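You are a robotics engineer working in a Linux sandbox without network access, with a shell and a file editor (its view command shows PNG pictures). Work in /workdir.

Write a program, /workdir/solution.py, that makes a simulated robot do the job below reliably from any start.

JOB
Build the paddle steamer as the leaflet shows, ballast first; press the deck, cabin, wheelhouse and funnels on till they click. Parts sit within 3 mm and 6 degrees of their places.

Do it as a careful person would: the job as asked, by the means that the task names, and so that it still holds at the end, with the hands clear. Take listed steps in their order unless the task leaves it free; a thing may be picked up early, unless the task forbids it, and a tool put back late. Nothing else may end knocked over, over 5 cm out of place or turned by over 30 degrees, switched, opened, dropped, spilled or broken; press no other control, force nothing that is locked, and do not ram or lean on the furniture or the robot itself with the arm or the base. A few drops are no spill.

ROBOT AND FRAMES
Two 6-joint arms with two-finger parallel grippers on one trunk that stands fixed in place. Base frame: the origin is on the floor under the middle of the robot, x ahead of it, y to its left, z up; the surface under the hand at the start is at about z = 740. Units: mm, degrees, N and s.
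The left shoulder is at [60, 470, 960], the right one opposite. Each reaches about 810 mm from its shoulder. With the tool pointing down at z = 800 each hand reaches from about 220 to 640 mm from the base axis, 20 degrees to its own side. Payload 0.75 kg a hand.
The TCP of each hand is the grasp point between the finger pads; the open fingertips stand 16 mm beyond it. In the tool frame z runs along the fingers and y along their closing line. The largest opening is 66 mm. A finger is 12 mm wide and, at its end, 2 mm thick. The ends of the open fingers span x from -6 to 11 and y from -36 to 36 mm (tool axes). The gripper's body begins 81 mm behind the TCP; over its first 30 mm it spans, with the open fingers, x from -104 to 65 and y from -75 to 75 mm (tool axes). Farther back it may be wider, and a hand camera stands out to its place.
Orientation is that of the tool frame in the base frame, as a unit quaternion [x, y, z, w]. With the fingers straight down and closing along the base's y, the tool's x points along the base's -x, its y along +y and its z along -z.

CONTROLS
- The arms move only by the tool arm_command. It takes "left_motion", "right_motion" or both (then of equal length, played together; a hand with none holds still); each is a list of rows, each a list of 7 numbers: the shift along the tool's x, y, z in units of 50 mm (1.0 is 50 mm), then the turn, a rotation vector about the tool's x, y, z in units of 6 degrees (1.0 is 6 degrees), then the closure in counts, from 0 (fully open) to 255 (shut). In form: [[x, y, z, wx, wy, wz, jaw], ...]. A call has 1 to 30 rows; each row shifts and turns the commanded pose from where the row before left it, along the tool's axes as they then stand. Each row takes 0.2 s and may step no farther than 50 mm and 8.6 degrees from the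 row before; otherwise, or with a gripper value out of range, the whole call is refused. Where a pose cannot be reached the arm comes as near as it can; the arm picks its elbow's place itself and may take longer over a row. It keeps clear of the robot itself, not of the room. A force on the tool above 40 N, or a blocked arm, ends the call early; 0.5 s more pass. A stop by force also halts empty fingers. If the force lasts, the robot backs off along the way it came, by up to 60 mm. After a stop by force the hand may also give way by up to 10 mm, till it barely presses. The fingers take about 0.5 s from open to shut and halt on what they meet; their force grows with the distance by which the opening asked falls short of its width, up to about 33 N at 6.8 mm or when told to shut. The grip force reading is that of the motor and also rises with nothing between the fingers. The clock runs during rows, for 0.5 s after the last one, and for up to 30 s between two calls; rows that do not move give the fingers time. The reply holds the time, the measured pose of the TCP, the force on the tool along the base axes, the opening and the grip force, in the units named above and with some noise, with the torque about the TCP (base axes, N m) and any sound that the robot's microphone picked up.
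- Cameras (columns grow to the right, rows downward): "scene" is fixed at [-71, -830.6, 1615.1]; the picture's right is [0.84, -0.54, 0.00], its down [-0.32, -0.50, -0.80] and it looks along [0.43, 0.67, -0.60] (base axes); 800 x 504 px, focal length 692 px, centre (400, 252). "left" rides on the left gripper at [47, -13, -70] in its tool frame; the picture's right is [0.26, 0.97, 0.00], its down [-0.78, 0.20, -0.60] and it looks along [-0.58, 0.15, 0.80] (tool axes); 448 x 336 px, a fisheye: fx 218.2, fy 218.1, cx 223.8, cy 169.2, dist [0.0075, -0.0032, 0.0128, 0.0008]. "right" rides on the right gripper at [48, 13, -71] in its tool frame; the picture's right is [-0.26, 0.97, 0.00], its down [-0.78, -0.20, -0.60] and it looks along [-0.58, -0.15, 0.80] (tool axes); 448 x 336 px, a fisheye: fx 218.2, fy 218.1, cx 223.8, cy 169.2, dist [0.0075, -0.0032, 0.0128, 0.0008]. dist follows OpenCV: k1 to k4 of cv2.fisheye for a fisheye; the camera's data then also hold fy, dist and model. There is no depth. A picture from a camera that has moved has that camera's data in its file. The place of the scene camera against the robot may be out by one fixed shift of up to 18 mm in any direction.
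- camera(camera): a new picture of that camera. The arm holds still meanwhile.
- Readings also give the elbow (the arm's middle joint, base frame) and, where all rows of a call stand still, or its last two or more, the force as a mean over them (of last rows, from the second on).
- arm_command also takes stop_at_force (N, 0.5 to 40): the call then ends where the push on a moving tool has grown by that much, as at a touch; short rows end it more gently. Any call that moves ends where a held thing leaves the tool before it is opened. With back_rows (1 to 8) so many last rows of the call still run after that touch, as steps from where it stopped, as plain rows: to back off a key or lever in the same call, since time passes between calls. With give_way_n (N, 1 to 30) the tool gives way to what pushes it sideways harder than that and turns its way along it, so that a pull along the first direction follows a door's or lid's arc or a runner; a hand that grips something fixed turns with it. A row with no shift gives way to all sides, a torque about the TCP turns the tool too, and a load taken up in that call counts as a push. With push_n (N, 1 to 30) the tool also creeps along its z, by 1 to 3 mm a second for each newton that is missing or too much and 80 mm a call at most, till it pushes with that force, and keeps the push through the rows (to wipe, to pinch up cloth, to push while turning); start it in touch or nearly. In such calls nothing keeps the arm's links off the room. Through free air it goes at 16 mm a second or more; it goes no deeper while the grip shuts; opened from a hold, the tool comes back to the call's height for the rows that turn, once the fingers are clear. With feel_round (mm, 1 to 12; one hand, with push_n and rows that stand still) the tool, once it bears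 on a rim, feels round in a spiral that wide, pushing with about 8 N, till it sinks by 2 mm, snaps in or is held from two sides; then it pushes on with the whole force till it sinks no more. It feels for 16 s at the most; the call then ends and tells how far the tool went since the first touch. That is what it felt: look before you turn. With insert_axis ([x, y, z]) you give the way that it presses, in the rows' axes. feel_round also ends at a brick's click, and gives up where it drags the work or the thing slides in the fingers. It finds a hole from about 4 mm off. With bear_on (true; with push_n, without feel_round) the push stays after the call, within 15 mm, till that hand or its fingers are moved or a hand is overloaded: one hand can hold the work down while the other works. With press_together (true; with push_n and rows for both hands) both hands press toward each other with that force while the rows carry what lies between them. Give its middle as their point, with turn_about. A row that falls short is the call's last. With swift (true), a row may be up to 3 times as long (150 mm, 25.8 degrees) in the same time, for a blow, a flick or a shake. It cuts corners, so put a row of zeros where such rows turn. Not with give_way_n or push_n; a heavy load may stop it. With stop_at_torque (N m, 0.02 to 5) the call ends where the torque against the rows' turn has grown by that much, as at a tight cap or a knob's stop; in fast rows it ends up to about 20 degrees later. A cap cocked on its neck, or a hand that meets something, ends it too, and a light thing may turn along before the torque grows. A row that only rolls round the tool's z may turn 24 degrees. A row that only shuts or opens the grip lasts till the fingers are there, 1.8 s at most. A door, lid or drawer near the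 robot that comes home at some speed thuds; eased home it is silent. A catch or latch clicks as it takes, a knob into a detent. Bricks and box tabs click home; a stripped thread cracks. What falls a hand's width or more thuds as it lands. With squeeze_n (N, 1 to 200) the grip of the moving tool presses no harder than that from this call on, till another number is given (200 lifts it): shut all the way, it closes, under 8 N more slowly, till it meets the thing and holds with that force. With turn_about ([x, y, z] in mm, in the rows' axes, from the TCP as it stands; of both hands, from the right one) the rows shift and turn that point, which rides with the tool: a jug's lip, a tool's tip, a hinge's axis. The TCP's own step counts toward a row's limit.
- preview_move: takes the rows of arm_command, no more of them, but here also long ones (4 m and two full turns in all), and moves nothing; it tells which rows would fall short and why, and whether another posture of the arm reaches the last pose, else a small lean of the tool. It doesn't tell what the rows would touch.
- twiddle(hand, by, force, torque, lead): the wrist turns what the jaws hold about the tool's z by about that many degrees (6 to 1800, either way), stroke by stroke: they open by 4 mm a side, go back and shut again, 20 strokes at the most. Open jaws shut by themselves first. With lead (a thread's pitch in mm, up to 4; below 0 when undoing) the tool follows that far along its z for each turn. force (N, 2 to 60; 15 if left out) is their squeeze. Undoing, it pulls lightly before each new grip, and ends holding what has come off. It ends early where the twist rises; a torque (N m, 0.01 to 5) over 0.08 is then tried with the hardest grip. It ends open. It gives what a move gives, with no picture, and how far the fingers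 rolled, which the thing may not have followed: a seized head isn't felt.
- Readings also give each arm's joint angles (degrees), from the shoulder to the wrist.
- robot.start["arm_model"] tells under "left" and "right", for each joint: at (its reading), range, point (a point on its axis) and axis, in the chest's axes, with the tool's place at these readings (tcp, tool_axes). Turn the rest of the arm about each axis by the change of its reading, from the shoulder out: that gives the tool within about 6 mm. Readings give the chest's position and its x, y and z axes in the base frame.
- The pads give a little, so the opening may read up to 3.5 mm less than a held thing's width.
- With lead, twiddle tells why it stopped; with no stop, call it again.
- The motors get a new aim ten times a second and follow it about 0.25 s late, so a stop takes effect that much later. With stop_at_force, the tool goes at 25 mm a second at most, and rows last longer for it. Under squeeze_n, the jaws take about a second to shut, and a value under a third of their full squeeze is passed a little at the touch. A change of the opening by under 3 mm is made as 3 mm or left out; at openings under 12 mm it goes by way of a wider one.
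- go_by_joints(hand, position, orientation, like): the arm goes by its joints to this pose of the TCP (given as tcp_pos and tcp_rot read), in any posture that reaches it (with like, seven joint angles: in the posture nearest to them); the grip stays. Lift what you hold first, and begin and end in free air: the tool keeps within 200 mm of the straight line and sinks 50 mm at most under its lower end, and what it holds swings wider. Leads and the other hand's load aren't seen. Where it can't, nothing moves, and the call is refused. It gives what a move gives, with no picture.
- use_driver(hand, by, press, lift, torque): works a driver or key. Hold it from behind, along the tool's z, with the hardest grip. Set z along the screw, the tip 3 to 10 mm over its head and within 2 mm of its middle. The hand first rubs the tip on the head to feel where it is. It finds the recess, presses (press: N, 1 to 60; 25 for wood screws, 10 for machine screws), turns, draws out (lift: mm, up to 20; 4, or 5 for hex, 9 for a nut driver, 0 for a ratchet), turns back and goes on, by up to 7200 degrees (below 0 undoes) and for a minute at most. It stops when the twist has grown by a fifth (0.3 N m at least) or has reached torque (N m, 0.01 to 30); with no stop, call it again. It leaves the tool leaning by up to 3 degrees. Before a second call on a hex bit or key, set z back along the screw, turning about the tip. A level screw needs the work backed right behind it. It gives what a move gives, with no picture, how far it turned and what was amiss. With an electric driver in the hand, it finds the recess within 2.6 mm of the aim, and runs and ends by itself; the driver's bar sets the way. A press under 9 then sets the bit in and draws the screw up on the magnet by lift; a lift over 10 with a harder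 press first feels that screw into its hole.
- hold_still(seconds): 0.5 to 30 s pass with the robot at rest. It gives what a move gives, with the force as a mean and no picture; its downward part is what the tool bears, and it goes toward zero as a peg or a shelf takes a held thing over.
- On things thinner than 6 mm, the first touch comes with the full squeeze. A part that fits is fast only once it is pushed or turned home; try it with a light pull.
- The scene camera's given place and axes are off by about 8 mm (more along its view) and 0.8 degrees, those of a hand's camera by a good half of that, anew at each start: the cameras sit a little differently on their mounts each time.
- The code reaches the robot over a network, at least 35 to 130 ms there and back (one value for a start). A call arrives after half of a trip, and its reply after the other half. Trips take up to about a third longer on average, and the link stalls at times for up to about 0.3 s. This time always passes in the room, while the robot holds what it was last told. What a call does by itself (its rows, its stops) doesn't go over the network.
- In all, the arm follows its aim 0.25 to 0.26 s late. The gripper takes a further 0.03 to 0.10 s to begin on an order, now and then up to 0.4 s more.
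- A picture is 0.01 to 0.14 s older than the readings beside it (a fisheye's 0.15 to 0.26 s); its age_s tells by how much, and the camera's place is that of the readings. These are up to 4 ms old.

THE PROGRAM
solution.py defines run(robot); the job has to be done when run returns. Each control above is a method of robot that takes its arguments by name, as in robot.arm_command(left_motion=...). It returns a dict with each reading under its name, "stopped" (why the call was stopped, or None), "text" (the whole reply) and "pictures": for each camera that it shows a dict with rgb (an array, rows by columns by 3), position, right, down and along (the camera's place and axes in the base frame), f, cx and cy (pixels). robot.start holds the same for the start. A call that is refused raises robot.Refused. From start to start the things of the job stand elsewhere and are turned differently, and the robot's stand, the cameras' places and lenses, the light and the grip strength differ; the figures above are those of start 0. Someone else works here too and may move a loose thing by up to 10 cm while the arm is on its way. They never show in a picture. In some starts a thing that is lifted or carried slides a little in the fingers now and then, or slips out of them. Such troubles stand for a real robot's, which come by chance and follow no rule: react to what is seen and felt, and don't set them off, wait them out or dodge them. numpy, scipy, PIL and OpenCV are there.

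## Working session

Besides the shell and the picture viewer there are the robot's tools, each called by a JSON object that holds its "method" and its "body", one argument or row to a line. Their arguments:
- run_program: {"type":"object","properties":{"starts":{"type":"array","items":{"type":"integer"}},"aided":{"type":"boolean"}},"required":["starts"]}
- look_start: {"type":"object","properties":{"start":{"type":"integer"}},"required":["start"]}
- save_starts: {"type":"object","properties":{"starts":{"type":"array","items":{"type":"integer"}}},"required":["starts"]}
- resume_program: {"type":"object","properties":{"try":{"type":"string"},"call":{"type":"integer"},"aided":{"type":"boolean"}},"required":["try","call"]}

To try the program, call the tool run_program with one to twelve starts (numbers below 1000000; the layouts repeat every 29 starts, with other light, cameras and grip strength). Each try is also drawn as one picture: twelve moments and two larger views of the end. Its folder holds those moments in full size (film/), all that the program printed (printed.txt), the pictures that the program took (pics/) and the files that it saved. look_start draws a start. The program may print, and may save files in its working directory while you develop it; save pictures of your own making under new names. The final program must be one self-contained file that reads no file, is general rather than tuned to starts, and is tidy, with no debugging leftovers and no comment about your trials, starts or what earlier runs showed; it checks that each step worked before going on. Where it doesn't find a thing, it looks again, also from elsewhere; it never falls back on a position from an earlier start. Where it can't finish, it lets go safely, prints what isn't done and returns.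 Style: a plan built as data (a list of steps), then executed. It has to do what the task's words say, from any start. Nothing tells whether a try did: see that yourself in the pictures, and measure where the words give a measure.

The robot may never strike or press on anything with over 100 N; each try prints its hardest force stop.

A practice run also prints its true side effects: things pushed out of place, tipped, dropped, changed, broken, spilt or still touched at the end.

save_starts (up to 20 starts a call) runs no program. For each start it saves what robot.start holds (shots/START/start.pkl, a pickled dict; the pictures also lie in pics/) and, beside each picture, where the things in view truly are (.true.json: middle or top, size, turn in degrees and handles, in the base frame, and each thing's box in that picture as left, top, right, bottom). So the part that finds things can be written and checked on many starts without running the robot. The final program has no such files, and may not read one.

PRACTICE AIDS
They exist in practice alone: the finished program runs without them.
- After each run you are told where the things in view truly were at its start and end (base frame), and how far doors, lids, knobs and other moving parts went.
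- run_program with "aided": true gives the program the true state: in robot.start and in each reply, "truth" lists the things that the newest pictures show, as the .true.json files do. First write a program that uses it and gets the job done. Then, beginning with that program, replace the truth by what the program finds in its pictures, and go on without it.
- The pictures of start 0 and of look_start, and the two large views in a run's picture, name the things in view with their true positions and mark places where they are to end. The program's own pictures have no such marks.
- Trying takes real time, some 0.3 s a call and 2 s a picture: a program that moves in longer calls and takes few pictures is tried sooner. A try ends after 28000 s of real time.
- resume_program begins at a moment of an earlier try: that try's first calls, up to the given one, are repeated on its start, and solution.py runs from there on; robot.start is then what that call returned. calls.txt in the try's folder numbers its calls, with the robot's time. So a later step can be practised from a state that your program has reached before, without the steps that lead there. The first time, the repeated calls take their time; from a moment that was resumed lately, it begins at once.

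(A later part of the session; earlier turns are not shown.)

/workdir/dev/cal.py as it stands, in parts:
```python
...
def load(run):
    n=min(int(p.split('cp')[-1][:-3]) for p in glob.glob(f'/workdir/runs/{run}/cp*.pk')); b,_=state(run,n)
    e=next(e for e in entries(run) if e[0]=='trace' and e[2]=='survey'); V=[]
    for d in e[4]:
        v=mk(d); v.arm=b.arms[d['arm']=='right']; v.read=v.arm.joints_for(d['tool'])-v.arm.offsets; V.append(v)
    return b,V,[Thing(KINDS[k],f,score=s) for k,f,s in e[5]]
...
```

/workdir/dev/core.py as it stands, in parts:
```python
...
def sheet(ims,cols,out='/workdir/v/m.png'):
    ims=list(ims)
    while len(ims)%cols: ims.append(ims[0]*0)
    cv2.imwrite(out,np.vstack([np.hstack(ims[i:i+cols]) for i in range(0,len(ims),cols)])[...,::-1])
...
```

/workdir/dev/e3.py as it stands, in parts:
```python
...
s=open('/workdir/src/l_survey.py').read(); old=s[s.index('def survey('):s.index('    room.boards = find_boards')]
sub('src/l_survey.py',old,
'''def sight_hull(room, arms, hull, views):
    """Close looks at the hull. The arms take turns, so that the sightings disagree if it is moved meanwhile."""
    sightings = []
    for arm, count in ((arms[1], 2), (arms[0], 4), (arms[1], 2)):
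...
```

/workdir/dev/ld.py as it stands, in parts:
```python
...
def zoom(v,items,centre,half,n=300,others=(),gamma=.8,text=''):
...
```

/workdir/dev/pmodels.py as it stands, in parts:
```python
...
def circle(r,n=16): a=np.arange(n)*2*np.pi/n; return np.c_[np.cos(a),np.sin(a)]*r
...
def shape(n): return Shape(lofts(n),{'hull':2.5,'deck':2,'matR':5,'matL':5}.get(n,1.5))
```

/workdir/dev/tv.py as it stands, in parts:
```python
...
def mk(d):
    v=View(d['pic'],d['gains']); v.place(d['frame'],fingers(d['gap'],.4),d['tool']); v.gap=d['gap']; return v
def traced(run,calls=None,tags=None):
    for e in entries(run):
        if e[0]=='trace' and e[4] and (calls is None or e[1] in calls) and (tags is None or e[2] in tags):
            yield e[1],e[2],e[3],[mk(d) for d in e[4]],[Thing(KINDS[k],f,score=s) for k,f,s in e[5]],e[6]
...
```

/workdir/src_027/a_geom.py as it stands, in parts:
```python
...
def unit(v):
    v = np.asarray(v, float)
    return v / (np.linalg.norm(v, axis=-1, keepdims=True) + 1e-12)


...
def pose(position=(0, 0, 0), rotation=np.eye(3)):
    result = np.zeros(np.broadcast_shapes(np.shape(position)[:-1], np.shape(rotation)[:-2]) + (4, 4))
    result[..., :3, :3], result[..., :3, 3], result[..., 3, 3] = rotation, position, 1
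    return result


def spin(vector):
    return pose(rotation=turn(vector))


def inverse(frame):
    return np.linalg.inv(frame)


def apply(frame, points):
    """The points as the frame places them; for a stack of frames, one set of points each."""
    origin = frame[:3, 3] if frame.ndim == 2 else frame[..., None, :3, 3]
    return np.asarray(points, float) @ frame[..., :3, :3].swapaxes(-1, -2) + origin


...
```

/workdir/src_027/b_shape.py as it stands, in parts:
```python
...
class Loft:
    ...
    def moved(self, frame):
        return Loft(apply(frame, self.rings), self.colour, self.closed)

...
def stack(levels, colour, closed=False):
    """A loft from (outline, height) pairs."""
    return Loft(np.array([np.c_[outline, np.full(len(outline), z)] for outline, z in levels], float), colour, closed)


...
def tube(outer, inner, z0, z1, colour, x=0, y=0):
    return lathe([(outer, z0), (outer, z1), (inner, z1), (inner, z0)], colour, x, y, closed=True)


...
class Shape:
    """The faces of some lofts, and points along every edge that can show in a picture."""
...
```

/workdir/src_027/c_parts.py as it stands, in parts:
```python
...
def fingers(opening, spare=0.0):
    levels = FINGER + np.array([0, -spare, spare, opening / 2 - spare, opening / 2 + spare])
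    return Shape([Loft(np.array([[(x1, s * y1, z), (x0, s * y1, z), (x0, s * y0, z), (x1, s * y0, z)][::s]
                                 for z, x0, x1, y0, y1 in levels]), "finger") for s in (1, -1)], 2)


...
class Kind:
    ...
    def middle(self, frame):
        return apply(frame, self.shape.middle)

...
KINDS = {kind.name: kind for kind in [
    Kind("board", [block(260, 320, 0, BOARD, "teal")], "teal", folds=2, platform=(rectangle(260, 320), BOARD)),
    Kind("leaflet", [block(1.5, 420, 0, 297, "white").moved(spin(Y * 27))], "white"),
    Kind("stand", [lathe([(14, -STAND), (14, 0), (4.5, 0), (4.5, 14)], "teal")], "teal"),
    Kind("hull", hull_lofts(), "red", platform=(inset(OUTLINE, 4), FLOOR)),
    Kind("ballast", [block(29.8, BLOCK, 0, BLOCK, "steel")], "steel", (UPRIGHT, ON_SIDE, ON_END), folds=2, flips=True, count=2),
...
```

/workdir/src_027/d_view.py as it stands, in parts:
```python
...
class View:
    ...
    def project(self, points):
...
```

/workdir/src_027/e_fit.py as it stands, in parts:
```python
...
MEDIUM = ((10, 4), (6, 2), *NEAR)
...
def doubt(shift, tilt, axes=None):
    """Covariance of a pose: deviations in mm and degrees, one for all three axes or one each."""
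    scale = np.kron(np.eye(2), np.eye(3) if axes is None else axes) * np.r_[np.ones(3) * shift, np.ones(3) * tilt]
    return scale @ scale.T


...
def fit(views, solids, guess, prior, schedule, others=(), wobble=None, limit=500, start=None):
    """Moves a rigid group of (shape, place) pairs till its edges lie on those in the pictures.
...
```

```bash
cd /workdir; cat dev/tv.py dev/cp.py dev/ok.py dev/tr.py dev/calls.py dev/hook.py; python - <<'E'
import pickle
a=pickle.load(open('/workdir/allt.pkl','rb'))
print(type(a), list(a)[:5] if isinstance(a,dict) else len(a))
for k in (0,3,12,19):
    for t in a[k]:
        if 'pennant' in str(t.get('name','')) if isinstance(t,dict) else False: print(k,t)
E
```

```text
"""tv.py RUN call[,call..] [zoom half] : draws the traced views"""
from ld import *
def entries(run):
    with open(f'/workdir/runs/{run}/log.pk','rb') as f:
        while True:
            try: yield pickle.load(f)
            except EOFError: return
def mk(d):
    v=View(d['pic'],d['gains']); v.place(d['frame'],fingers(d['gap'],.4),d['tool']); v.gap=d['gap']; return v
def traced(run,calls=None,tags=None):
    for e in entries(run):
        if e[0]=='trace' and e[4] and (calls is None or e[1] in calls) and (tags is None or e[2] in tags):
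            yield e[1],e[2],e[3],[mk(d) for d in e[4]],[Thing(KINDS[k],f,score=s) for k,f,s in e[5]],e[6]
if __name__=='__main__':
    ims=[]; args=sys.argv[1:]; plain='p' in args; half=[float(a[1:]) for a in args if a[0]=='z']; args=[a for a in args if a[0] not in 'pz']
    for run,calls in zip(args[::2],args[1::2]):
        for n,tag,name,V,T,k in traced(run,list(map(int,calls.split(',')))):
            for v in V:
                if half:
                    c=[t for t in T if t.kind.name in name] or T; t=min(c,key=lambda t:np.linalg.norm(t.middle-v.eye))
                    im=zoom(v,[] if plain else [t.solid]+[u.solid for u in T if u is not t],t.middle,half[0],400)
                else: im=draw(v,[] if plain else [t.solid for t in T],sc=1.5)
                cv2.putText(im,f'{run[4:]} {n} {tag} {name}',(3,14),0,.5,(255,255,0)); ims.append(im)
    sheet(ims,min(len(ims),4 if half else 3 if len(ims)!=4 else 2))
"""cp.py RUN N kind: what the grips cost at a checkpoint"""
from tv import *
from fake import Fake
import core
def state(run,n):
    src=open('hook.py').read(); exec(src[src.index('def _load'):src.index('class _Proxy')],vars(core))
    st,name=pickle.load(open(f'/workdir/runs/{run}/cp{n}.pk','rb')); b=core._load(st,None,{}); return b,next(s for s in PLAN if s.name==name)
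def report(b,step,thing):
    room=b.room; goal=b.fitted[step.on].frame@step.place; r=Route(room,b.arms,thing,goal,True)
    for arm in b.arms:
        c=effort(room,arm,thing.frame@r.twins,r.grips.frames,r.grips.widths+10,r.near(thing.frame)).min(0)
        for p in PINCHES[thing.kind.name][:6]:
            m=np.array([q is p for q in r.grips.pinches]); print('   ',arm.name,p.centre,p.axis,m.sum(),'here %.1f onward %.1f total %.1f'%(c[m].min(),r.onward[arm][m].min(),(c+r.onward[arm])[m].min()))
    return r
if __name__=='__main__':
    b,step=state(sys.argv[1],int(sys.argv[2]))
    print([(t.kind.name,t.middle.round(),round(t.score,2)) for t in b.room.loose])
    for t in b.room.lying(KINDS[step.kind]): print(t.frame); report(b,step,t)
"""ok.py GLOB: the build against the truth last seen"""
from tv import *
import glob
REF={'ballast':[(10,0,754),(-63,0,754)],'wheel':[(-141,0,770)],'deck':[(0,0,781)],'barrel':[(44,22,792),(44,-22,792)],'lifebuoy':[(-88,24,783),(-88,-24,783)],'cabin':[(-24,0,800)],'funnel':[(-55,0,831),(-28,0,831)],'wheelhouse':[(4,0,823)],'mast':[(78,0,826)],'funnel top':[(-55,0,852),(-28,0,852)],'pennant':[(66,0,859)]}
for path in sorted(glob.glob('/workdir/runs/'+sys.argv[1])):
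    run=os.path.basename(path); hull=None; seen={}; mish=[]; stops=0; n=0
    if not os.path.exists(path+'/log.pk'): continue
    for e in entries(run):
        if e[0]=='trace' and e[2]=='MISHAP': mish.append(e[3])
        if e[0]!='call': continue
        n=e[1]; T=[t for t in e[4].get('truth') or [] if 'centre' in t and any(k in t['name'] for k in NAME)]
        for t in T:
            if kname(t)=='hull': hull=pose([*t['centre'][:2],0],turn(Z*t['yaw']))@pose(24*X); hy=t['yaw']
        if hull is None: continue
        for t in T:
            k=kname(t)
            for i,r in enumerate(REF.get(k,())):
                d=apply(inverse(hull),np.array(t['centre'],float))-r
                if np.linalg.norm(d[:2])<12 and abs(d[2])<25:
                    arc={'ballast':180,'wheel':180,'wheelhouse':180,'deck':360,'cabin':360,'pennant':360}.get(k); tilt=t.get('tilt',0)
                    tilt=min(tilt,180-tilt) if KINDS[k].flips else tilt
                    seen[k,i]=(n,d,(t['yaw']-hy+arc/2)%arc-arc/2 if arc else 0,0 if k=='wheel' else tilt)
    bad=[f'{k}{i}:unseen' for k in REF for i in range(len(REF[k])) if (k,i) not in seen and not (k=='funnel' and (k,1-i) in seen)]
    bad+=[f'{k}{i}@{m}:{d.round(1)} yaw{y:.0f} tilt{t:.0f}' for (k,i),(m,d,y,t) in seen.items() if np.linalg.norm(d)>2.4 or abs(y)>3.5 or t>3]
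    old=[f'{k}{i}@{m}' for (k,i),(m,*_) in seen.items() if k!='ballast' and m<n-25]
    print(run,n,'OK' if not bad else bad,'old',old,len(mish),'mishaps')
"""tr.py RUN word [a-b]: truth of things over time"""
from tv import *
run,word=sys.argv[1:3]; a,b=map(int,sys.argv[3].split('-')) if len(sys.argv)>3 else (0,9999); last=None
for e in entries(run):
    if e[0]=='call' and a<=e[1]<=b and e[4].get('truth'):
        T=[(t['name'][-8:],[round(x) for x in t['centre']],round(t['yaw']),t.get('tilt')) for t in e[4]['truth'] if word in t['name'] and 'centre' in t]
        if T and T!=last: print(e[1],round(e[4].get('time',0)),e[2],*T); last=T
from tv import *
run=sys.argv[1]; a,b=map(int,sys.argv[2].split('-'))
for e in entries(run):
    if e[0]=='call' and a<=e[1]<=b:
        r=e[4]
        if 't' in sys.argv[3:]: print(e[1],e[2],r['text'][:900]); continue
        if e[2]=='camera': continue
        h=e[3].get('hand') or [k for k in e[3] if k.endswith('_motion')][0].split('_')[0]
        print(e[1],e[2],h,len(e[3].get(h+'_motion',[])),r[h+'_tcp_pos'],'F',r[h+'_force'],'T',r[h+'_torque'],'gap',r[h+'_finger_gap'],r[h+'_finger_force'],r['stopped'])
import pickle as _pk, os as _os, time as _time
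np.set_printoptions(suppress=True, precision=2, linewidth=200)
def _dump(o):
    if isinstance(o, Kind): return ('K', o.name)
    if isinstance(o, _Proxy): return ('R',)
    if isinstance(o, (Builder, Room, Arm, Thing, Pinch)):
        if id(o) in _seen: return ('ref', id(o))
        _seen.add(id(o)); return ('O', type(o).__name__, id(o), {k: _dump(v) for k, v in vars(o).items() if k not in ('views', 'sounds')})
    if isinstance(o, list): return ('L', [_dump(x) for x in o])
    if isinstance(o, dict): return ('D', {k: _dump(v) for k, v in o.items()})
    return ('V', o)
def _load(d, robot, memo):
    if d[0] == 'K': return KINDS[d[1]]
    if d[0] == 'R': return robot
    if d[0] == 'ref': return memo[d[1]]
    if d[0] == 'O':
        o = memo[d[2]] = object.__new__(globals()[d[1]]); o.clicked = False
        for k, v in d[3].items(): setattr(o, k, _load(v, robot, memo))
        return o
    if d[0] == 'L': return [_load(x, robot, memo) for x in d[1]]
    if d[0] == 'D': return {k: _load(v, robot, memo) for k, v in d[1].items()}
    return d[1]
class _Proxy:
    def __init__(s, robot): s.robot, s.start, s.Refused, s.n, s.t, s.last = robot, robot.start, robot.Refused, 0, robot.start['time'], robot.start; s.mark, s.step = 10**6, None
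    def __getattr__(s, name):
        def call(**k):
            if s.n - getattr(s, 'mark') > 260: raise _Stop
            s.n += 1; r = getattr(s.robot, name)(**k); s.t = r.get('time', s.t); s.last = r
            with open('log.pk', 'ab') as f: _pk.dump(('call', s.n, name, k, {a: b for a, b in r.items() if a != 'pictures'}), f)
            heard = [l for l in r['text'].split('\n') if any(w in l.lower() for w in ('heard', 'sound', 'click', 'thud', 'microphone'))]
            if heard or r.get('stopped'): trace('  !', f"{r.get('stopped') or ''} {heard}"[:200])
            return r
        return call
def trace(tag, name, views=(), things=(), **k):
    f = lambda v: f'{v:.2f}' if isinstance(v, float) else ' '.join(f'{x:.1f}' if len(v) > 2 else f'{x:.2f}' for x in v) if isinstance(v, (np.ndarray, list)) and np.ndim(v) == 1 else '' if isinstance(v, np.ndarray) else str(v)
    with open('trace.txt', 'a') as o: o.write(f'{_R.n} {_R.t:.0f}s {tag} {name} ' + ' '.join(f'{a}[{f(v)}]' for a, v in k.items()) + '\n')
    with open('log.pk', 'ab') as o:
        _pk.dump(('trace', _R.n, tag, name, [dict(pic=dict(rgb=v.raw, f=v.focal[0], fy=v.focal[1], cx=v.centre[0], cy=v.centre[1], dist=v.fisheye), gains=v.arm.gains, frame=v.frame, tool=v.fingers[0][1], gap=v.gap, arm=v.arm.name) for v in views], list(things), k), o)
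def checkpoint(builder, step):
    global _seen; _seen = set()
    if _R.step != step.name: _R.mark, _R.step = _R.n, step.name
    _pk.dump((_dump(builder), step.name), open(f'cp{_R.n}.pk', 'wb')); trace('==', step.name, cpu=_time.process_time() - _T0)
    if _os.path.exists('/workdir/stop.txt') and (step.name in open('/workdir/stop.txt').read().split('\n') or 'now' in open('/workdir/stop.txt').read()): raise _Stop
class _Stop(Exception): pass
_run, _survey, _Builder, _carry = run, survey, Builder, Builder.carry_out
def run(robot):
    global _R, survey, Builder, _T0
    _R = _Proxy(robot); _T0 = _time.process_time()
    if robot.start['time'] > 5:
        path = open('/workdir/resume.txt').read().strip(); state, name = _pk.load(open(path, 'rb')); _R.n = int(path.split('cp')[-1][:-3])
        b = _load(state, _R, {}); survey = _Builder.count_parts = lambda *a: None; _Builder.__init__ = lambda s, r: vars(s).update(vars(b))
    try: _run(_R)
    except _Stop: pass
    print(f'calls {_R.n} time {_R.t:.0f} cpu {_time.process_time() - _T0:.0f}')
_aim = Builder.aim
def _biased(self, arm, step, twin):
    seat, view = _aim(self, arm, step, twin)
    return (shifted(seat, np.array(eval(open('/workdir/bias.txt').read()))) if _os.path.exists('/workdir/bias.txt') else seat), view
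Builder.aim = _biased
<class 'dict'> [0, 1, 2, 3, 4]
0 {'name': 'toy pennant', 'centre': [372.0, -291.0, 751.0], 'size': [36.0, 12.0, 22.0], 'yaw': 117.0, 'tilt': 0, 'foot_top_z': [740.0, 762.0]}
3 {'name': 'toy pennant', 'centre': [363.0, -273.0, 744.0], 'size': [36.0, 12.0, 22.0], 'yaw': 82.0, 'tilt': 90, 'foot_top_z': [735.0, 754.0]}
12 {'name': 'toy pennant', 'centre': [366.0, -481.0, 744.0], 'size': [36.0, 12.0, 22.0], 'yaw': -104.0, 'tilt': 90, 'foot_top_z': [735.0, 754.0]}
19 {'name': 'toy pennant', 'centre': [390.0, -441.0, 744.0], 'size': [36.0, 12.0, 22.0], 'yaw': 42.0, 'tilt': 90, 'foot_top_z': [735.0, 754.0]}
```

```bash
cd /workdir/dev; cat ld.py viz.py | head -80; cat ../src/b_shape.py | sed -n 1,109p; cat ../src/e_fit.py; grep -h pennant ../runs/027_start61/trace.txt | cut -c1-200 | head -60
```

```text
from core import *
from fake import Fake
def load(s,run='012'):
    L=pickle.load(open(f'/workdir/runs/{run}_start{s}/log.pkl','rb')); R=Fake(s); arms=[Arm(R,n) for n in ('left','right')]; V=[]
    for l in L:
        a=arms[l['arm']=='right']; v=View(l['pic'],a.gains); v.arm,v.read,v.gap,v.tag,v.truth=a,l['read'],l['gap'],l['tag'],l['truth']; V.append(a.placed(v))
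    return arms,V
NAME={'hull':'hull','ballast':'ballast','wheelhouse':'wheelhouse','paddle':'wheel','funnel top':'funnel top','lifebuoy':'lifebuoy','barrel':'barrel','mast':'mast','pennant':'pennant','deck':'deck','cabin':'cabin','steamer funnel':'funnel'}
def kname(t): return next(v for k,v in NAME.items() if k in t['name'])
def draw(view,items,sc=2,others=(),gamma=.8,col=(255,0,255),img=None):
    im=img if img is not None else cv2.resize((255*(view.rgb.clip(0,255)/255)**gamma).astype('u1'),None,fx=sc,fy=sc,interpolation=cv2.INTER_CUBIC)
    for sh,T in items:
        e=Edges(view,sh,T,[b for b in [*items,*others] if b[1] is not T],3000)
        for p in (e.pixels+.5)*sc-.5: cv2.circle(im,(int(round(p[0])),int(round(p[1]))),0 if sc<3 else 1,col,-1)
    return im
def zoom(v,items,centre,half,n=300,others=(),gamma=.8,text=''):
    z=unit(np.array(centre)-v.eye); r=unit(np.cross(v.frame[:3,1],z)); d=np.cross(z,r)
    dist=np.linalg.norm(np.array(centre)-v.eye)
    w=View(dict(rgb=np.zeros((n,n,3)),f=n/2/half*dist,cx=n/2,cy=n/2)); w.frame=pose(v.eye,np.c_[r,d,z]); w.fingers=v.fingers
    g=np.stack(np.meshgrid(np.arange(n),np.arange(n)),-1); uv=v.project(v.eye+w.rays(g)*100).astype('f4')
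    im=cv2.remap(v.rgb,uv,None,cv2.INTER_CUBIC); im=(255*(im.clip(0,255)/255)**gamma).astype('u1')
    for k,(sh,T) in enumerate(items):
        e=Edges(w,sh,T,[b for b in [*items,*others] if b[1] is not T],3000)
        for p in e.pixels: cv2.rectangle(im,(int(round(p[0]-.5)),int(round(p[1]-.5))),(int(round(p[0]+.5)),int(round(p[1]+.5))),(255,0,255) if k==0 else (0,255,255),-1)
    cv2.putText(im,text,(3,14),0,.45,(255,255,0)); return im
def loadcal(s):
    arms,V=load(s); C=pickle.load(open(f'cal{s}.pkl','rb')); room=Room()
    for a,(o,m,g) in zip(arms,C["arms"]): a.offsets,a.mount,a.gains=o,m,g
    [(v.arm.placed(v),v.develop(v.arm.gains)) for v in V]
    room.boards=[Thing(KINDS['board'],f) for f in C['boards']]; room.leaflet=[Thing(KINDS['leaflet'],C['leaflet'])]; room.boat=[Thing(KINDS['hull'],C['hull'])]
    return arms,V,room
from core import *
def things(l): return l['truth'] if isinstance(l['truth'],list) else l['truth']['things']
def draw(view,items,sc=2,others=(),gamma=.8,col=(255,0,255),img=None):
    im=img if img is not None else cv2.resize((255*(view.rgb.clip(0,255)/255)**gamma).astype('u1'),None,fx=sc,fy=sc,interpolation=cv2.INTER_CUBIC)
    for sh,T in items:
        e=Edges(view,sh,T,[b for b in [*items,*others] if b[1] is not T],3000)
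        for p in (e.pixels+.5)*sc-.5: cv2.circle(im,(int(round(p[0])),int(round(p[1]))),0 if sc<3 else 1,col,-1)
    return im
def zoom(v,items,centre,half,n=400,others=(),gamma=.8,text=''):
    z=unit(np.array(centre)-v.eye); r=unit(np.cross(v.frame[:3,1],z)); d=np.cross(z,r)
    dist=np.linalg.norm(np.array(centre)-v.eye)
    w=View(dict(rgb=np.zeros((n,n,3)),f=n/2/half*dist,cx=n/2,cy=n/2),pose(v.eye,np.c_[r,d,z])); w.fingers=v.fingers
    g=np.stack(np.meshgrid(np.arange(n),np.arange(n)),-1); uv=v.project(v.eye+w.rays(g)*100).astype('f4')
    im=cv2.remap(v.rgb,uv,None,cv2.INTER_CUBIC); im=(255*(im.clip(0,255)/255)**gamma).astype('u1')
    for k,(sh,T) in enumerate(items):
        e=Edges(w,sh,T,[b for b in [*items,*others] if b[1] is not T],3000)
        for p in e.pixels: cv2.rectangle(im,(int(round(p[0]-.5)),int(round(p[1]-.5))),(int(round(p[0]+.5)),int(round(p[1]+.5))),(255,0,255) if k==0 else (0,255,255),-1)
    cv2.putText(im,text,(3,14),0,.5,(255,255,0)); return im
# ---------------------------------------------------------------- shapes


@dataclass
class Loft:
    """A solid skinned over closed rings of points, from bottom to top, each ring anticlockwise."""
    rings: np.ndarray
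    colour: object          # a name, or a function of the band and the sector
    closed: bool = False    # the last ring joins the first, as in a tube

    def moved(self, frame):
        return Loft(apply(frame, self.rings), self.colour, self.closed)

    def faces(self):
        """Yields the corners (as indices into the rings' points) and the colour of each quadrilateral."""
        count, size = self.rings.shape[:2]
        paint = self.colour if callable(self.colour) else lambda band, sector: self.colour
        for band in range(count if self.closed else count - 1):
            low, high = band * size, (band + 1) % count * size
            for i in range(size):
                j = (i + 1) % size
                yield (low + i, low + j, high + j, high + i), paint(band, i)
        if not self.closed:
            for i in range(1, size - 1, 2):
                fan = np.array([0, i, i + 1, min(i + 2, size - 1)])
                yield tuple(fan[::-1]), paint(0, 0)
                yield tuple(fan + (count - 1) * size), paint(count - 2, 0)


def stack(levels, colour, closed=False):
    """A loft from (outline, height) pairs."""
    return Loft(np.array([np.c_[outline, np.full(len(outline), z)] for outline, z in levels], float), colour, closed)


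def rectangle(length, width, x=0, y=0):
    return np.array([[1, 1], [-1, 1], [-1, -1], [1, -1]]) * [length / 2, width / 2] + [x, y]


def block(length, width, z0, z1, colour, x=0, y=0):
    outline = rectangle(length, width, x, y)
    return stack([(outline, z0), (outline, z1)], colour)


def lathe(profile, colour, x=0, y=0, closed=False, sides=24):
    """A round solid from (radius, height) pairs."""
    angles = np.arange(sides) * 2 * np.pi / sides
    circle = np.c_[np.cos(angles), np.sin(angles)] * (1 + (np.pi / sides) ** 2 / 4)
    return stack([(circle * radius + [x, y], z) for radius, z in profile], colour, closed)


def tube(outer, inner, z0, z1, colour, x=0, y=0):
    return lathe([(outer, z0), (outer, z1), (inner, z1), (inner, z0)], colour, x, y, closed=True)


def inset(outline, distance):
    along = unit(np.roll(outline, -1, 0) - outline)
    after = np.c_[-along[:, 1], along[:, 0]]
    before = np.roll(after, 1, 0)
    return outline + distance * (before + after) / (1 + (before * after).sum(1, keepdims=True))


class Shape:
    """The faces of some lofts, and points along every edge that can show in a picture."""

    def __init__(self, lofts, spacing=1.5):
        self.lofts = lofts
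        quads, colours, edges, offset = [], [], {}, 0
        for loft in lofts:
            for corners, colour in loft.faces():
                corners = [offset + corner for corner in corners]
                for a, b in zip(corners, corners[1:] + corners[:1]):
                    if a != b:
                        edges.setdefault((min(a, b), max(a, b)), []).append(len(quads))
                quads.append(corners)
                colours.append(colour)
            offset += loft.rings.shape[0] * loft.rings.shape[1]
        self.corners = np.vstack([loft.rings.reshape(-1, 3) for loft in lofts])
        self.quad_corners = np.array(quads)
        self.quads = self.corners[self.quad_corners]
        self.colours = np.array(colours)
        diagonals = np.cross(self.quads[:, 2] - self.quads[:, 0], self.quads[:, 3] - self.quads[:, 1])
        self.normals, self.areas = unit(diagonals), np.linalg.norm(diagonals, axis=1) / 2
        self.middle = (self.corners.min(0) + self.corners.max(0)) / 2
        self.radius = np.linalg.norm(self.corners - self.middle, axis=1).max()

        ends, sides = np.array(list(edges)), np.array(list(edges.values()))
        bend = (self.normals[sides[:, 0]] * self.normals[sides[:, 1]]).sum(1)
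        painted = self.colours[sides[:, 0]] != self.colours[sides[:, 1]]
        run = self.corners[ends[:, 1]] - self.corners[ends[:, 0]]
        length = np.linalg.norm(run, axis=1)
        count = np.where((bend < 0.9999) | painted, np.maximum(1, np.round(length / spacing)), 0).astype(int)
        edge = np.repeat(np.arange(len(ends)), count)
        self.fraction = (np.concatenate([np.arange(n) for n in count]) + 0.5) / count[edge]
        self.ends, self.sides = ends[edge], sides[edge]
        self.points = self.corners[self.ends[:, 0]] + run[edge] * self.fraction[:, None]
        self.steps = run[edge] / count[edge, None]
        self.painted = painted[edge]
        self.sharp = (bend[edge] < 0.6) | self.painted

    def skin(self, spacing):
        """Points spread over the faces."""
        points = []
        for a, b, c, d in self.quads:
            nu = int(max(np.linalg.norm(b - a), np.linalg.norm(c - d)) / spacing) + 1
            nv = int(max(np.linalg.norm(d - a), np.linalg.norm(c - b)) / spacing) + 1
            u, v = np.arange(nu)[:, None, None] / nu, np.arange(nv)[None, :, None] / nv
            points.append(((a + (b - a) * u) * (1 - v) + (d + (c - d) * u) * v).reshape(-1, 3))
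        return np.vstack(points)

# Schedules of (search reach, expected miss), both in pixels.
NEAR = ((4, 1.5), (3, 0.8))
MEDIUM = ((10, 4), (6, 2), *NEAR)
FAR = ((26, 10), (18, 7), (14, 5), *MEDIUM)


def doubt(shift, tilt, axes=None):
    """Covariance of a pose: deviations in mm and degrees, one for all three axes or one each."""
    scale = np.kron(np.eye(2), np.eye(3) if axes is None else axes) * np.r_[np.ones(3) * shift, np.ones(3) * tilt]
    return scale @ scale.T


def lever(offset):
    """Turns a small change of pose about one point into the same change about a point at that offset."""
    result = np.eye(6)
    result[:3, 3:] = np.radians(np.cross(np.eye(3), offset)).T
    return result


@dataclass
class Fit:
    frame: np.ndarray
    covariance: np.ndarray
    evidence: np.ndarray    # what the pictures alone tell, as an information matrix
    quality: float          # the share of the expected edges that the pictures bear out
    length: float           # of the expected edges, in pixels


def fit(views, solids, guess, prior, schedule, others=(), wobble=None, limit=500, start=None):
    """Moves a rigid group of (shape, place) pairs till its edges lie on those in the pictures.

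    prior is the covariance of the guess; wobble that of each camera's own pose, if it is uncertain.
    """
    frame = guess if start is None else start
    offsets = np.zeros((len(views), 6))
    belief = np.linalg.inv(prior)
    for reach, spread in schedule:
        found = []
        for view, offset in zip(views, offsets):
            seen = nudged(frame, offset)
            placed = [(shape, seen @ place) for shape, place in solids]
            found.append([])
            for solid in placed:
                edges = Edges(view, *solid, [*others, *(other for other in placed if other is not solid)], limit)
                if len(edges.points):
                    arms = apply(solid[1], edges.points) - seen[:3, 3]
                    found[-1].append((edges.search(reach), np.c_[edges.pull, np.radians(np.cross(arms, edges.pull))]))
        change, before = np.zeros(6), offsets.copy()
        for _ in range(4):
            evidence, pull, support, length, terms = np.zeros((6, 6)), np.zeros(6), 0, 1e-6, []
            for view, groups, offset, old in zip(views, found, offsets, before):
                normal, right = np.zeros((6, 6)), np.zeros(6)
                for edges, slopes in groups:
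                    misses, weights = edges.match(slopes @ (change + offset - old), spread)
                    support += edges.lengths @ np.where(edges.same, 0.25 * weights, weights)
                    length += edges.lengths @ np.where(edges.same, 0.08, 1)
                    weights = weights * edges.lengths * edges.clarity / (8 * spread ** 2)
                    normal += slopes.T @ (slopes * weights[:, None])
                    right += slopes.T @ (weights * misses)
                arm = lever(frame[:3, 3] - view.eye)
                slack = np.zeros((6, 6)) if wobble is None else arm @ wobble @ arm.T
                damp = np.linalg.inv(np.eye(6) + normal @ slack)
                terms.append((slack, damp @ (right + normal @ offset), damp @ normal))
                evidence, pull = evidence + terms[-1][2], pull + terms[-1][1]
            step = np.linalg.solve(evidence + belief, pull - belief @ (difference(frame, guess) + change))
            change += step
            offsets = np.array([slack @ (right - normal @ step) for slack, right, normal in terms])
        frame = nudged(frame, change)
    return Fit(frame, np.linalg.inv(evidence + belief), evidence, support / length, length)
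725 1408s == pennant cpu[119.13]
730 1419s find pennant score[1.30]
733 1427s last pennant score[1.39] moved[-0.2 1.2 -1.0 -1.5 1.2 0.4] cost[13.74] tilt[7.83]
736 1432s touch pennant spare[0.74] rise[2.52] F[-2.5 -0.2 5.4]
738 1434s grip pennant gap[21.50] width[21.80] miss[-0.3 0.7 0.0 -0.2 0.1 0.0] shut[0.4 -0.2 -0.1 0.1 0.1 0.1]
741 1440s held pennant best[0] q[1.5 1.4 1.4 1.4 1.2 1.2] change[0.8 0.2 0.8 0.0 1.0 -0.8] grip[] plumb[0.1 -0.1 1.0]
741 1440s put pennant tilt[9.00] at[375.3 -355.4 746.0]
747 1448s == pennant cpu[120.69]
752 1457s find pennant score[1.33]
755 1465s last pennant score[1.03] moved[-1.5 2.7 -1.2 0.2 -0.5 0.2] cost[8.55] tilt[46.66]
758 1470s touch pennant spare[2.17] rise[3.10] F[-8.1 0.4 14.1]
760 1473s grip pennant gap[0.00] width[12] miss[0.9 0.2 0.5 -0.1 0.2 0.1] shut[-0.2 -0.7 -0.0 0.2 -0.1 0.0]
762 1476s MISHAP the fingers missed the pennant 
762 1476s == pennant cpu[121.90]
768 1489s find pennant score[1.27]
772 1499s last pennant score[1.13] moved[-1.5 0.3 1.5 1.0 0.4 0.5] cost[9.83] tilt[42.49]
775 1503s grip pennant gap[21.80] width[12] miss[-0.1 0.1 -11.7 1.3 0.3 -0.3] shut[-0.0 -0.0 0.0 0.0 0.0 0.0]
777 1506s MISHAP the fingers missed the pennant 
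777 1506s == pennant cpu[123.23]
782 1516s find pennant score[1.34]
786 1526s last pennant score[1.23] moved[0.1 -1.2 0.7 1.3 0.9 0.4] cost[11.49] tilt[43.32]
789 1530s touch pennant spare[2.30] rise[11.01] F[0.7 -3.4 18.3]
792 1534s grip pennant gap[0.00] width[12] miss[-3.2 -0.2 -0.5 -0.2 -0.0 -0.3] shut[2.2 0.4 0.0 -0.1 0.6 0.1]
794 1537s MISHAP the fingers missed the pennant 
794 1537s == pennant cpu[124.45]
799 1547s find pennant score[1.34]
802 1554s last pennant score[1.27] moved[0.2 0.8 -1.4 0.6 1.8 -0.0] cost[13.45] tilt[9.17]
805 1559s touch pennant spare[2.24] rise[2.82] F[-4.9 -1.0 13.4]
807 1561s grip pennant gap[21.50] width[21.80] miss[0.3 0.5 0.9 -0.1 0.4 -0.2] shut[-0.3 -0.6 0.0 0.2 -0.1 -0.2]
810 1570s held pennant best[0] q[1.4 1.4 1.4 1.4 1.2 1.2] change[0.5 0.0 0.7 -0.0 -0.3 0.3] grip[] plumb[-0.1 0.1 1.0]
810 1570s put pennant tilt[8.88] at[420.5 -476.0 746.0]
816 1579s == pennant cpu[126.04]
821 1587s find pennant score[1.33]
825 1598s last pennant score[1.04] moved[2.3 1.7 -1.4 -0.2 -0.2 0.0] cost[8.18] tilt[45.28]
829 1603s grip pennant gap[0.00] width[12] miss[-0.7 -0.3 -2.1 -0.1 0.2 0.0] shut[-0.2 -0.1 -0.2 0.0 -0.0 -0.1]
831 1606s MISHAP the fingers missed the pennant 
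831 1606s == pennant cpu[127.16]
836 1617s find pennant score[1.28]
839 1625s last pennant score[1.00] moved[0.6 1.0 0.5 0.6 0.2 0.0] cost[9.02] tilt[45.25]
842 1629s touch pennant spare[1.53] rise[4.02] F[-8.1 -2.4 14.3]
844 1632s grip pennant gap[0.00] width[12] miss[-0.5 0.1 0.6 0.1 0.2 -0.1] shut[-0.3 0.4 -0.1 -0.2 -0.1 -0.0]
846 1635s MISHAP the fingers missed the pennant 
846 1635s == pennant cpu[128.31]
851 1646s find pennant score[1.28]
854 1653s last pennant score[1.08] moved[-1.6 -0.5 0.6 -0.2 0.5 -0.1] cost[10.61] tilt[42.38]
857 1657s touch pennant spare[1.80] rise[4.13] F[-2.4 1.8 8.3]
859 1660s grip pennant gap[0.00] width[12] miss[-0.5 -0.0 -0.6 -0.0 0.1 -0.0] shut[0.2 0.2 -0.2 -0.1 0.1 -0.0]
861 1663s MISHAP the fingers missed the pennant 
861 1663s == pennant cpu[129.45]
866 1673s find pennant score[1.29]
870 1686s last pennant score[1.18] moved[-1.9 1.9 0.5 0.2 -0.2 0.5] cost[9.26] tilt[36.49]
874 1691s grip pennant gap[11.80] width[12] miss[0.6 0.3 -2.3 -0.2 0.1 0.1] shut[0.2 -0.2 -0.0 0.1 0.0 -0.0]
878 1703s held pennant best[1] q[1.1 1.4 1.4 1.4 1.2 1.2] change[0.8 -0.1 -0.6 1.4 6.9 1.1] grip[] plumb[-0.5 0.4 0.8]
878 1703s put pennant tilt[59.21] at[417.0 -471.3 740.0]
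884 1712s == pennant cpu[131.23]
889 1723s find pennant score[1.31]
892 1729s last pennant score[1.45] moved[-0.1 -0.5 0.3 -0.4 0.2 0.2] cost[0.45] tilt[0.44]
896 1735s grip pennant gap[11.50] width[12] miss[0.4 1.1 -1.1 0.2 0.2 -0.0] shut[-0.3 -0.8 -0.0 0.2 -0.1 0.0]
899 1742s held pennant best[0] q[1.3 1.3 1.3 1.3 1.1 1.1] change[0.1 0.1 0.1 0.3 0.6 0.0] grip[] plumb[-0.0 0.0 1.0]
899 1742s aim pennant off[-2.5 -3.1 46.2 -1.3 0.6 0.5]
```

```bash
cd /workdir/dev; export OMP_NUM_THREADS=1 OPENBLAS_NUM_THREADS=1; cat > pn0.py <<'E'
from tv import *
import glob
D=[]
for path in sorted(glob.glob('/workdir/runs/02[67]_start*')):
    run=os.path.basename(path)
    for n,tag,name,V,T,k in traced(run,None,('find','last','check','put','aim')):
        if 'pennant' not in name: continue
        c=[t for t in T if t.kind.name=='pennant']
        if not c: continue
        for v in V:
            if np.linalg.norm(c[0].middle-v.eye)<170: D.append((run,n,tag,dict(pic=dict(rgb=v.raw,f=v.focal[0],fy=v.focal[1],cx=v.centre[0],cy=v.centre[1],dist=v.fisheye),gains=np.ones(3),frame=v.frame,tool=v.fingers[0][1],gap=v.gap),c[0].frame,v.rgb.astype('f2')))
print(len(D)); pickle.dump(D,open('pn.pkl','wb'))
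E
python pn0.py; cat > pn1.py <<'E'
from tv import *
D=pickle.load(open('pn.pkl','rb')); K=KINDS['pennant']
def V(d):
    v=mk(d[3]); v.rgb=d[5].astype('f4'); return v
sel=[]
for d in D:
    eye=apply(inverse(d[4]),d[3]['frame'][:3,3]); e=unit(eye-K.shape.middle); sel.append((abs(e[1]),e,d))
up=[s for s in sel if s[2][4][2,2]>.9]; ly=[s for s in sel if abs(s[2][4][2,2])<.5]
up.sort(key=lambda s:-s[0]); ly.sort(key=lambda s:-s[0])
top=sorted([s for s in sel if s[2][4][2,2]>.9],key=lambda s:-s[1][2])
ims=[zoom(V(d),[],K.middle(d[4]),24,330,text=f'{d[0][4:]} {d[1]} {d[2]}') for _,e,d in up[:6]+ly[:4]+top[:2]]
sheet(ims,4)
E
python pn1.py
```

```text
223
```

View /workdir/v/m.png

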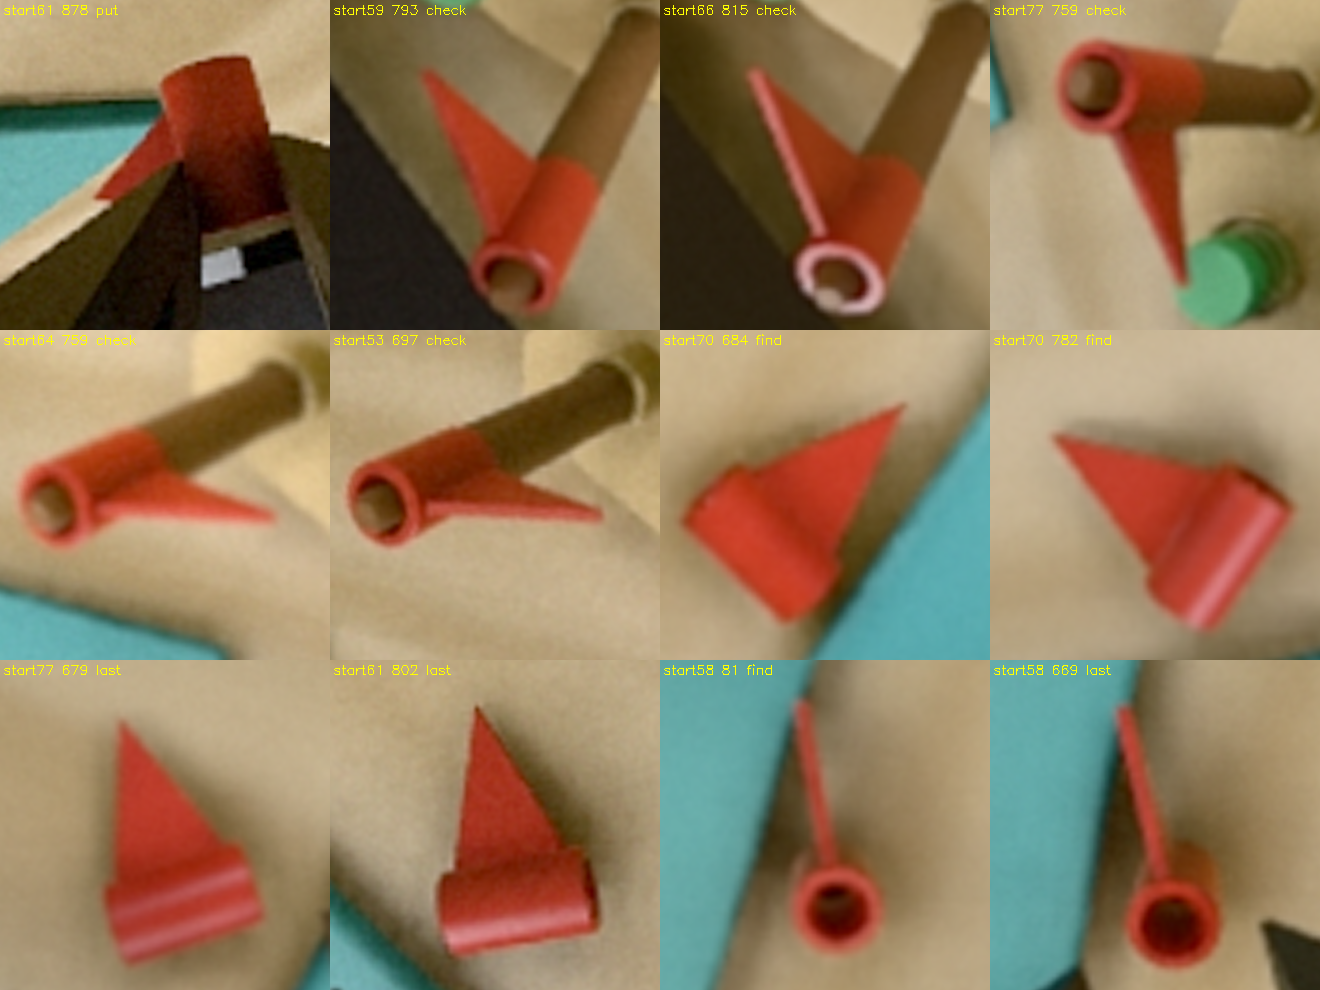

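```bash
cd /workdir/dev; export OMP_NUM_THREADS=1 OPENBLAS_NUM_THREADS=1; cat > pn2.py <<'E'
from tv import *
D=pickle.load(open('pn.pkl','rb')); K=KINDS['pennant']
def V(d):
    v=mk(d[3]); return v
def shp(zl,zu,za,xa,L):
    flag=np.array([(5.5,zl),(xa,za),(5.5,zu)])
    return Shape([tube(6,4.2,11-L/2,11+L/2,'flag'),stack([(flag,-1),(flag,1)],'flag').moved(spin(Z*180)@spin(X*90))],1.0)
def rect(v,F,n=12):
    g=np.stack(np.meshgrid(np.arange(-34,10,1/n),np.arange(28,-6,-1/n)),-1); P=np.stack([g[...,0],0*g[...,0],g[...,1]],-1)
    return cv2.remap(v.rgb,v.project(apply(F,P)).astype('f4'),None,cv2.INTER_CUBIC)
# gains from the logs
G={}
S=shp(2,20,11,30,22); ims=[]
for d in D:
    if abs(d[4][2,2])>.5 or d[2] not in('find','last'): continue
    v=V(d); v.rgb=d[5].astype('f4')
    e=unit(apply(inverse(d[4]),v.eye)-K.shape.middle)
    if abs(e[1])<.9: continue
    f=fit([v],[(S,pose())],d[4],doubt([2,2,1],[1,1,3]),MEDIUM)
    im=rect(v,f.frame).clip(0,255).astype('u1')
    for x,z in [(-6,2),(-6,20),(-30,11),(6,0),(6,22),(-6,0),(-6,22)]: cv2.circle(im,(int((x+34)*12),int((28-z)*12)),2,(0,255,255),-1)
    cv2.putText(im,f'{d[0][4:]} {d[1]} e {e.round(2)}',(3,14),0,.5,(255,255,0)); ims.append((abs(e[2]),im))
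ims.sort(key=lambda a:a[0]); print(len(ims)); sheet([i for _,i in ims[:9]],3)
E
python pn2.py
```

```text
26
```

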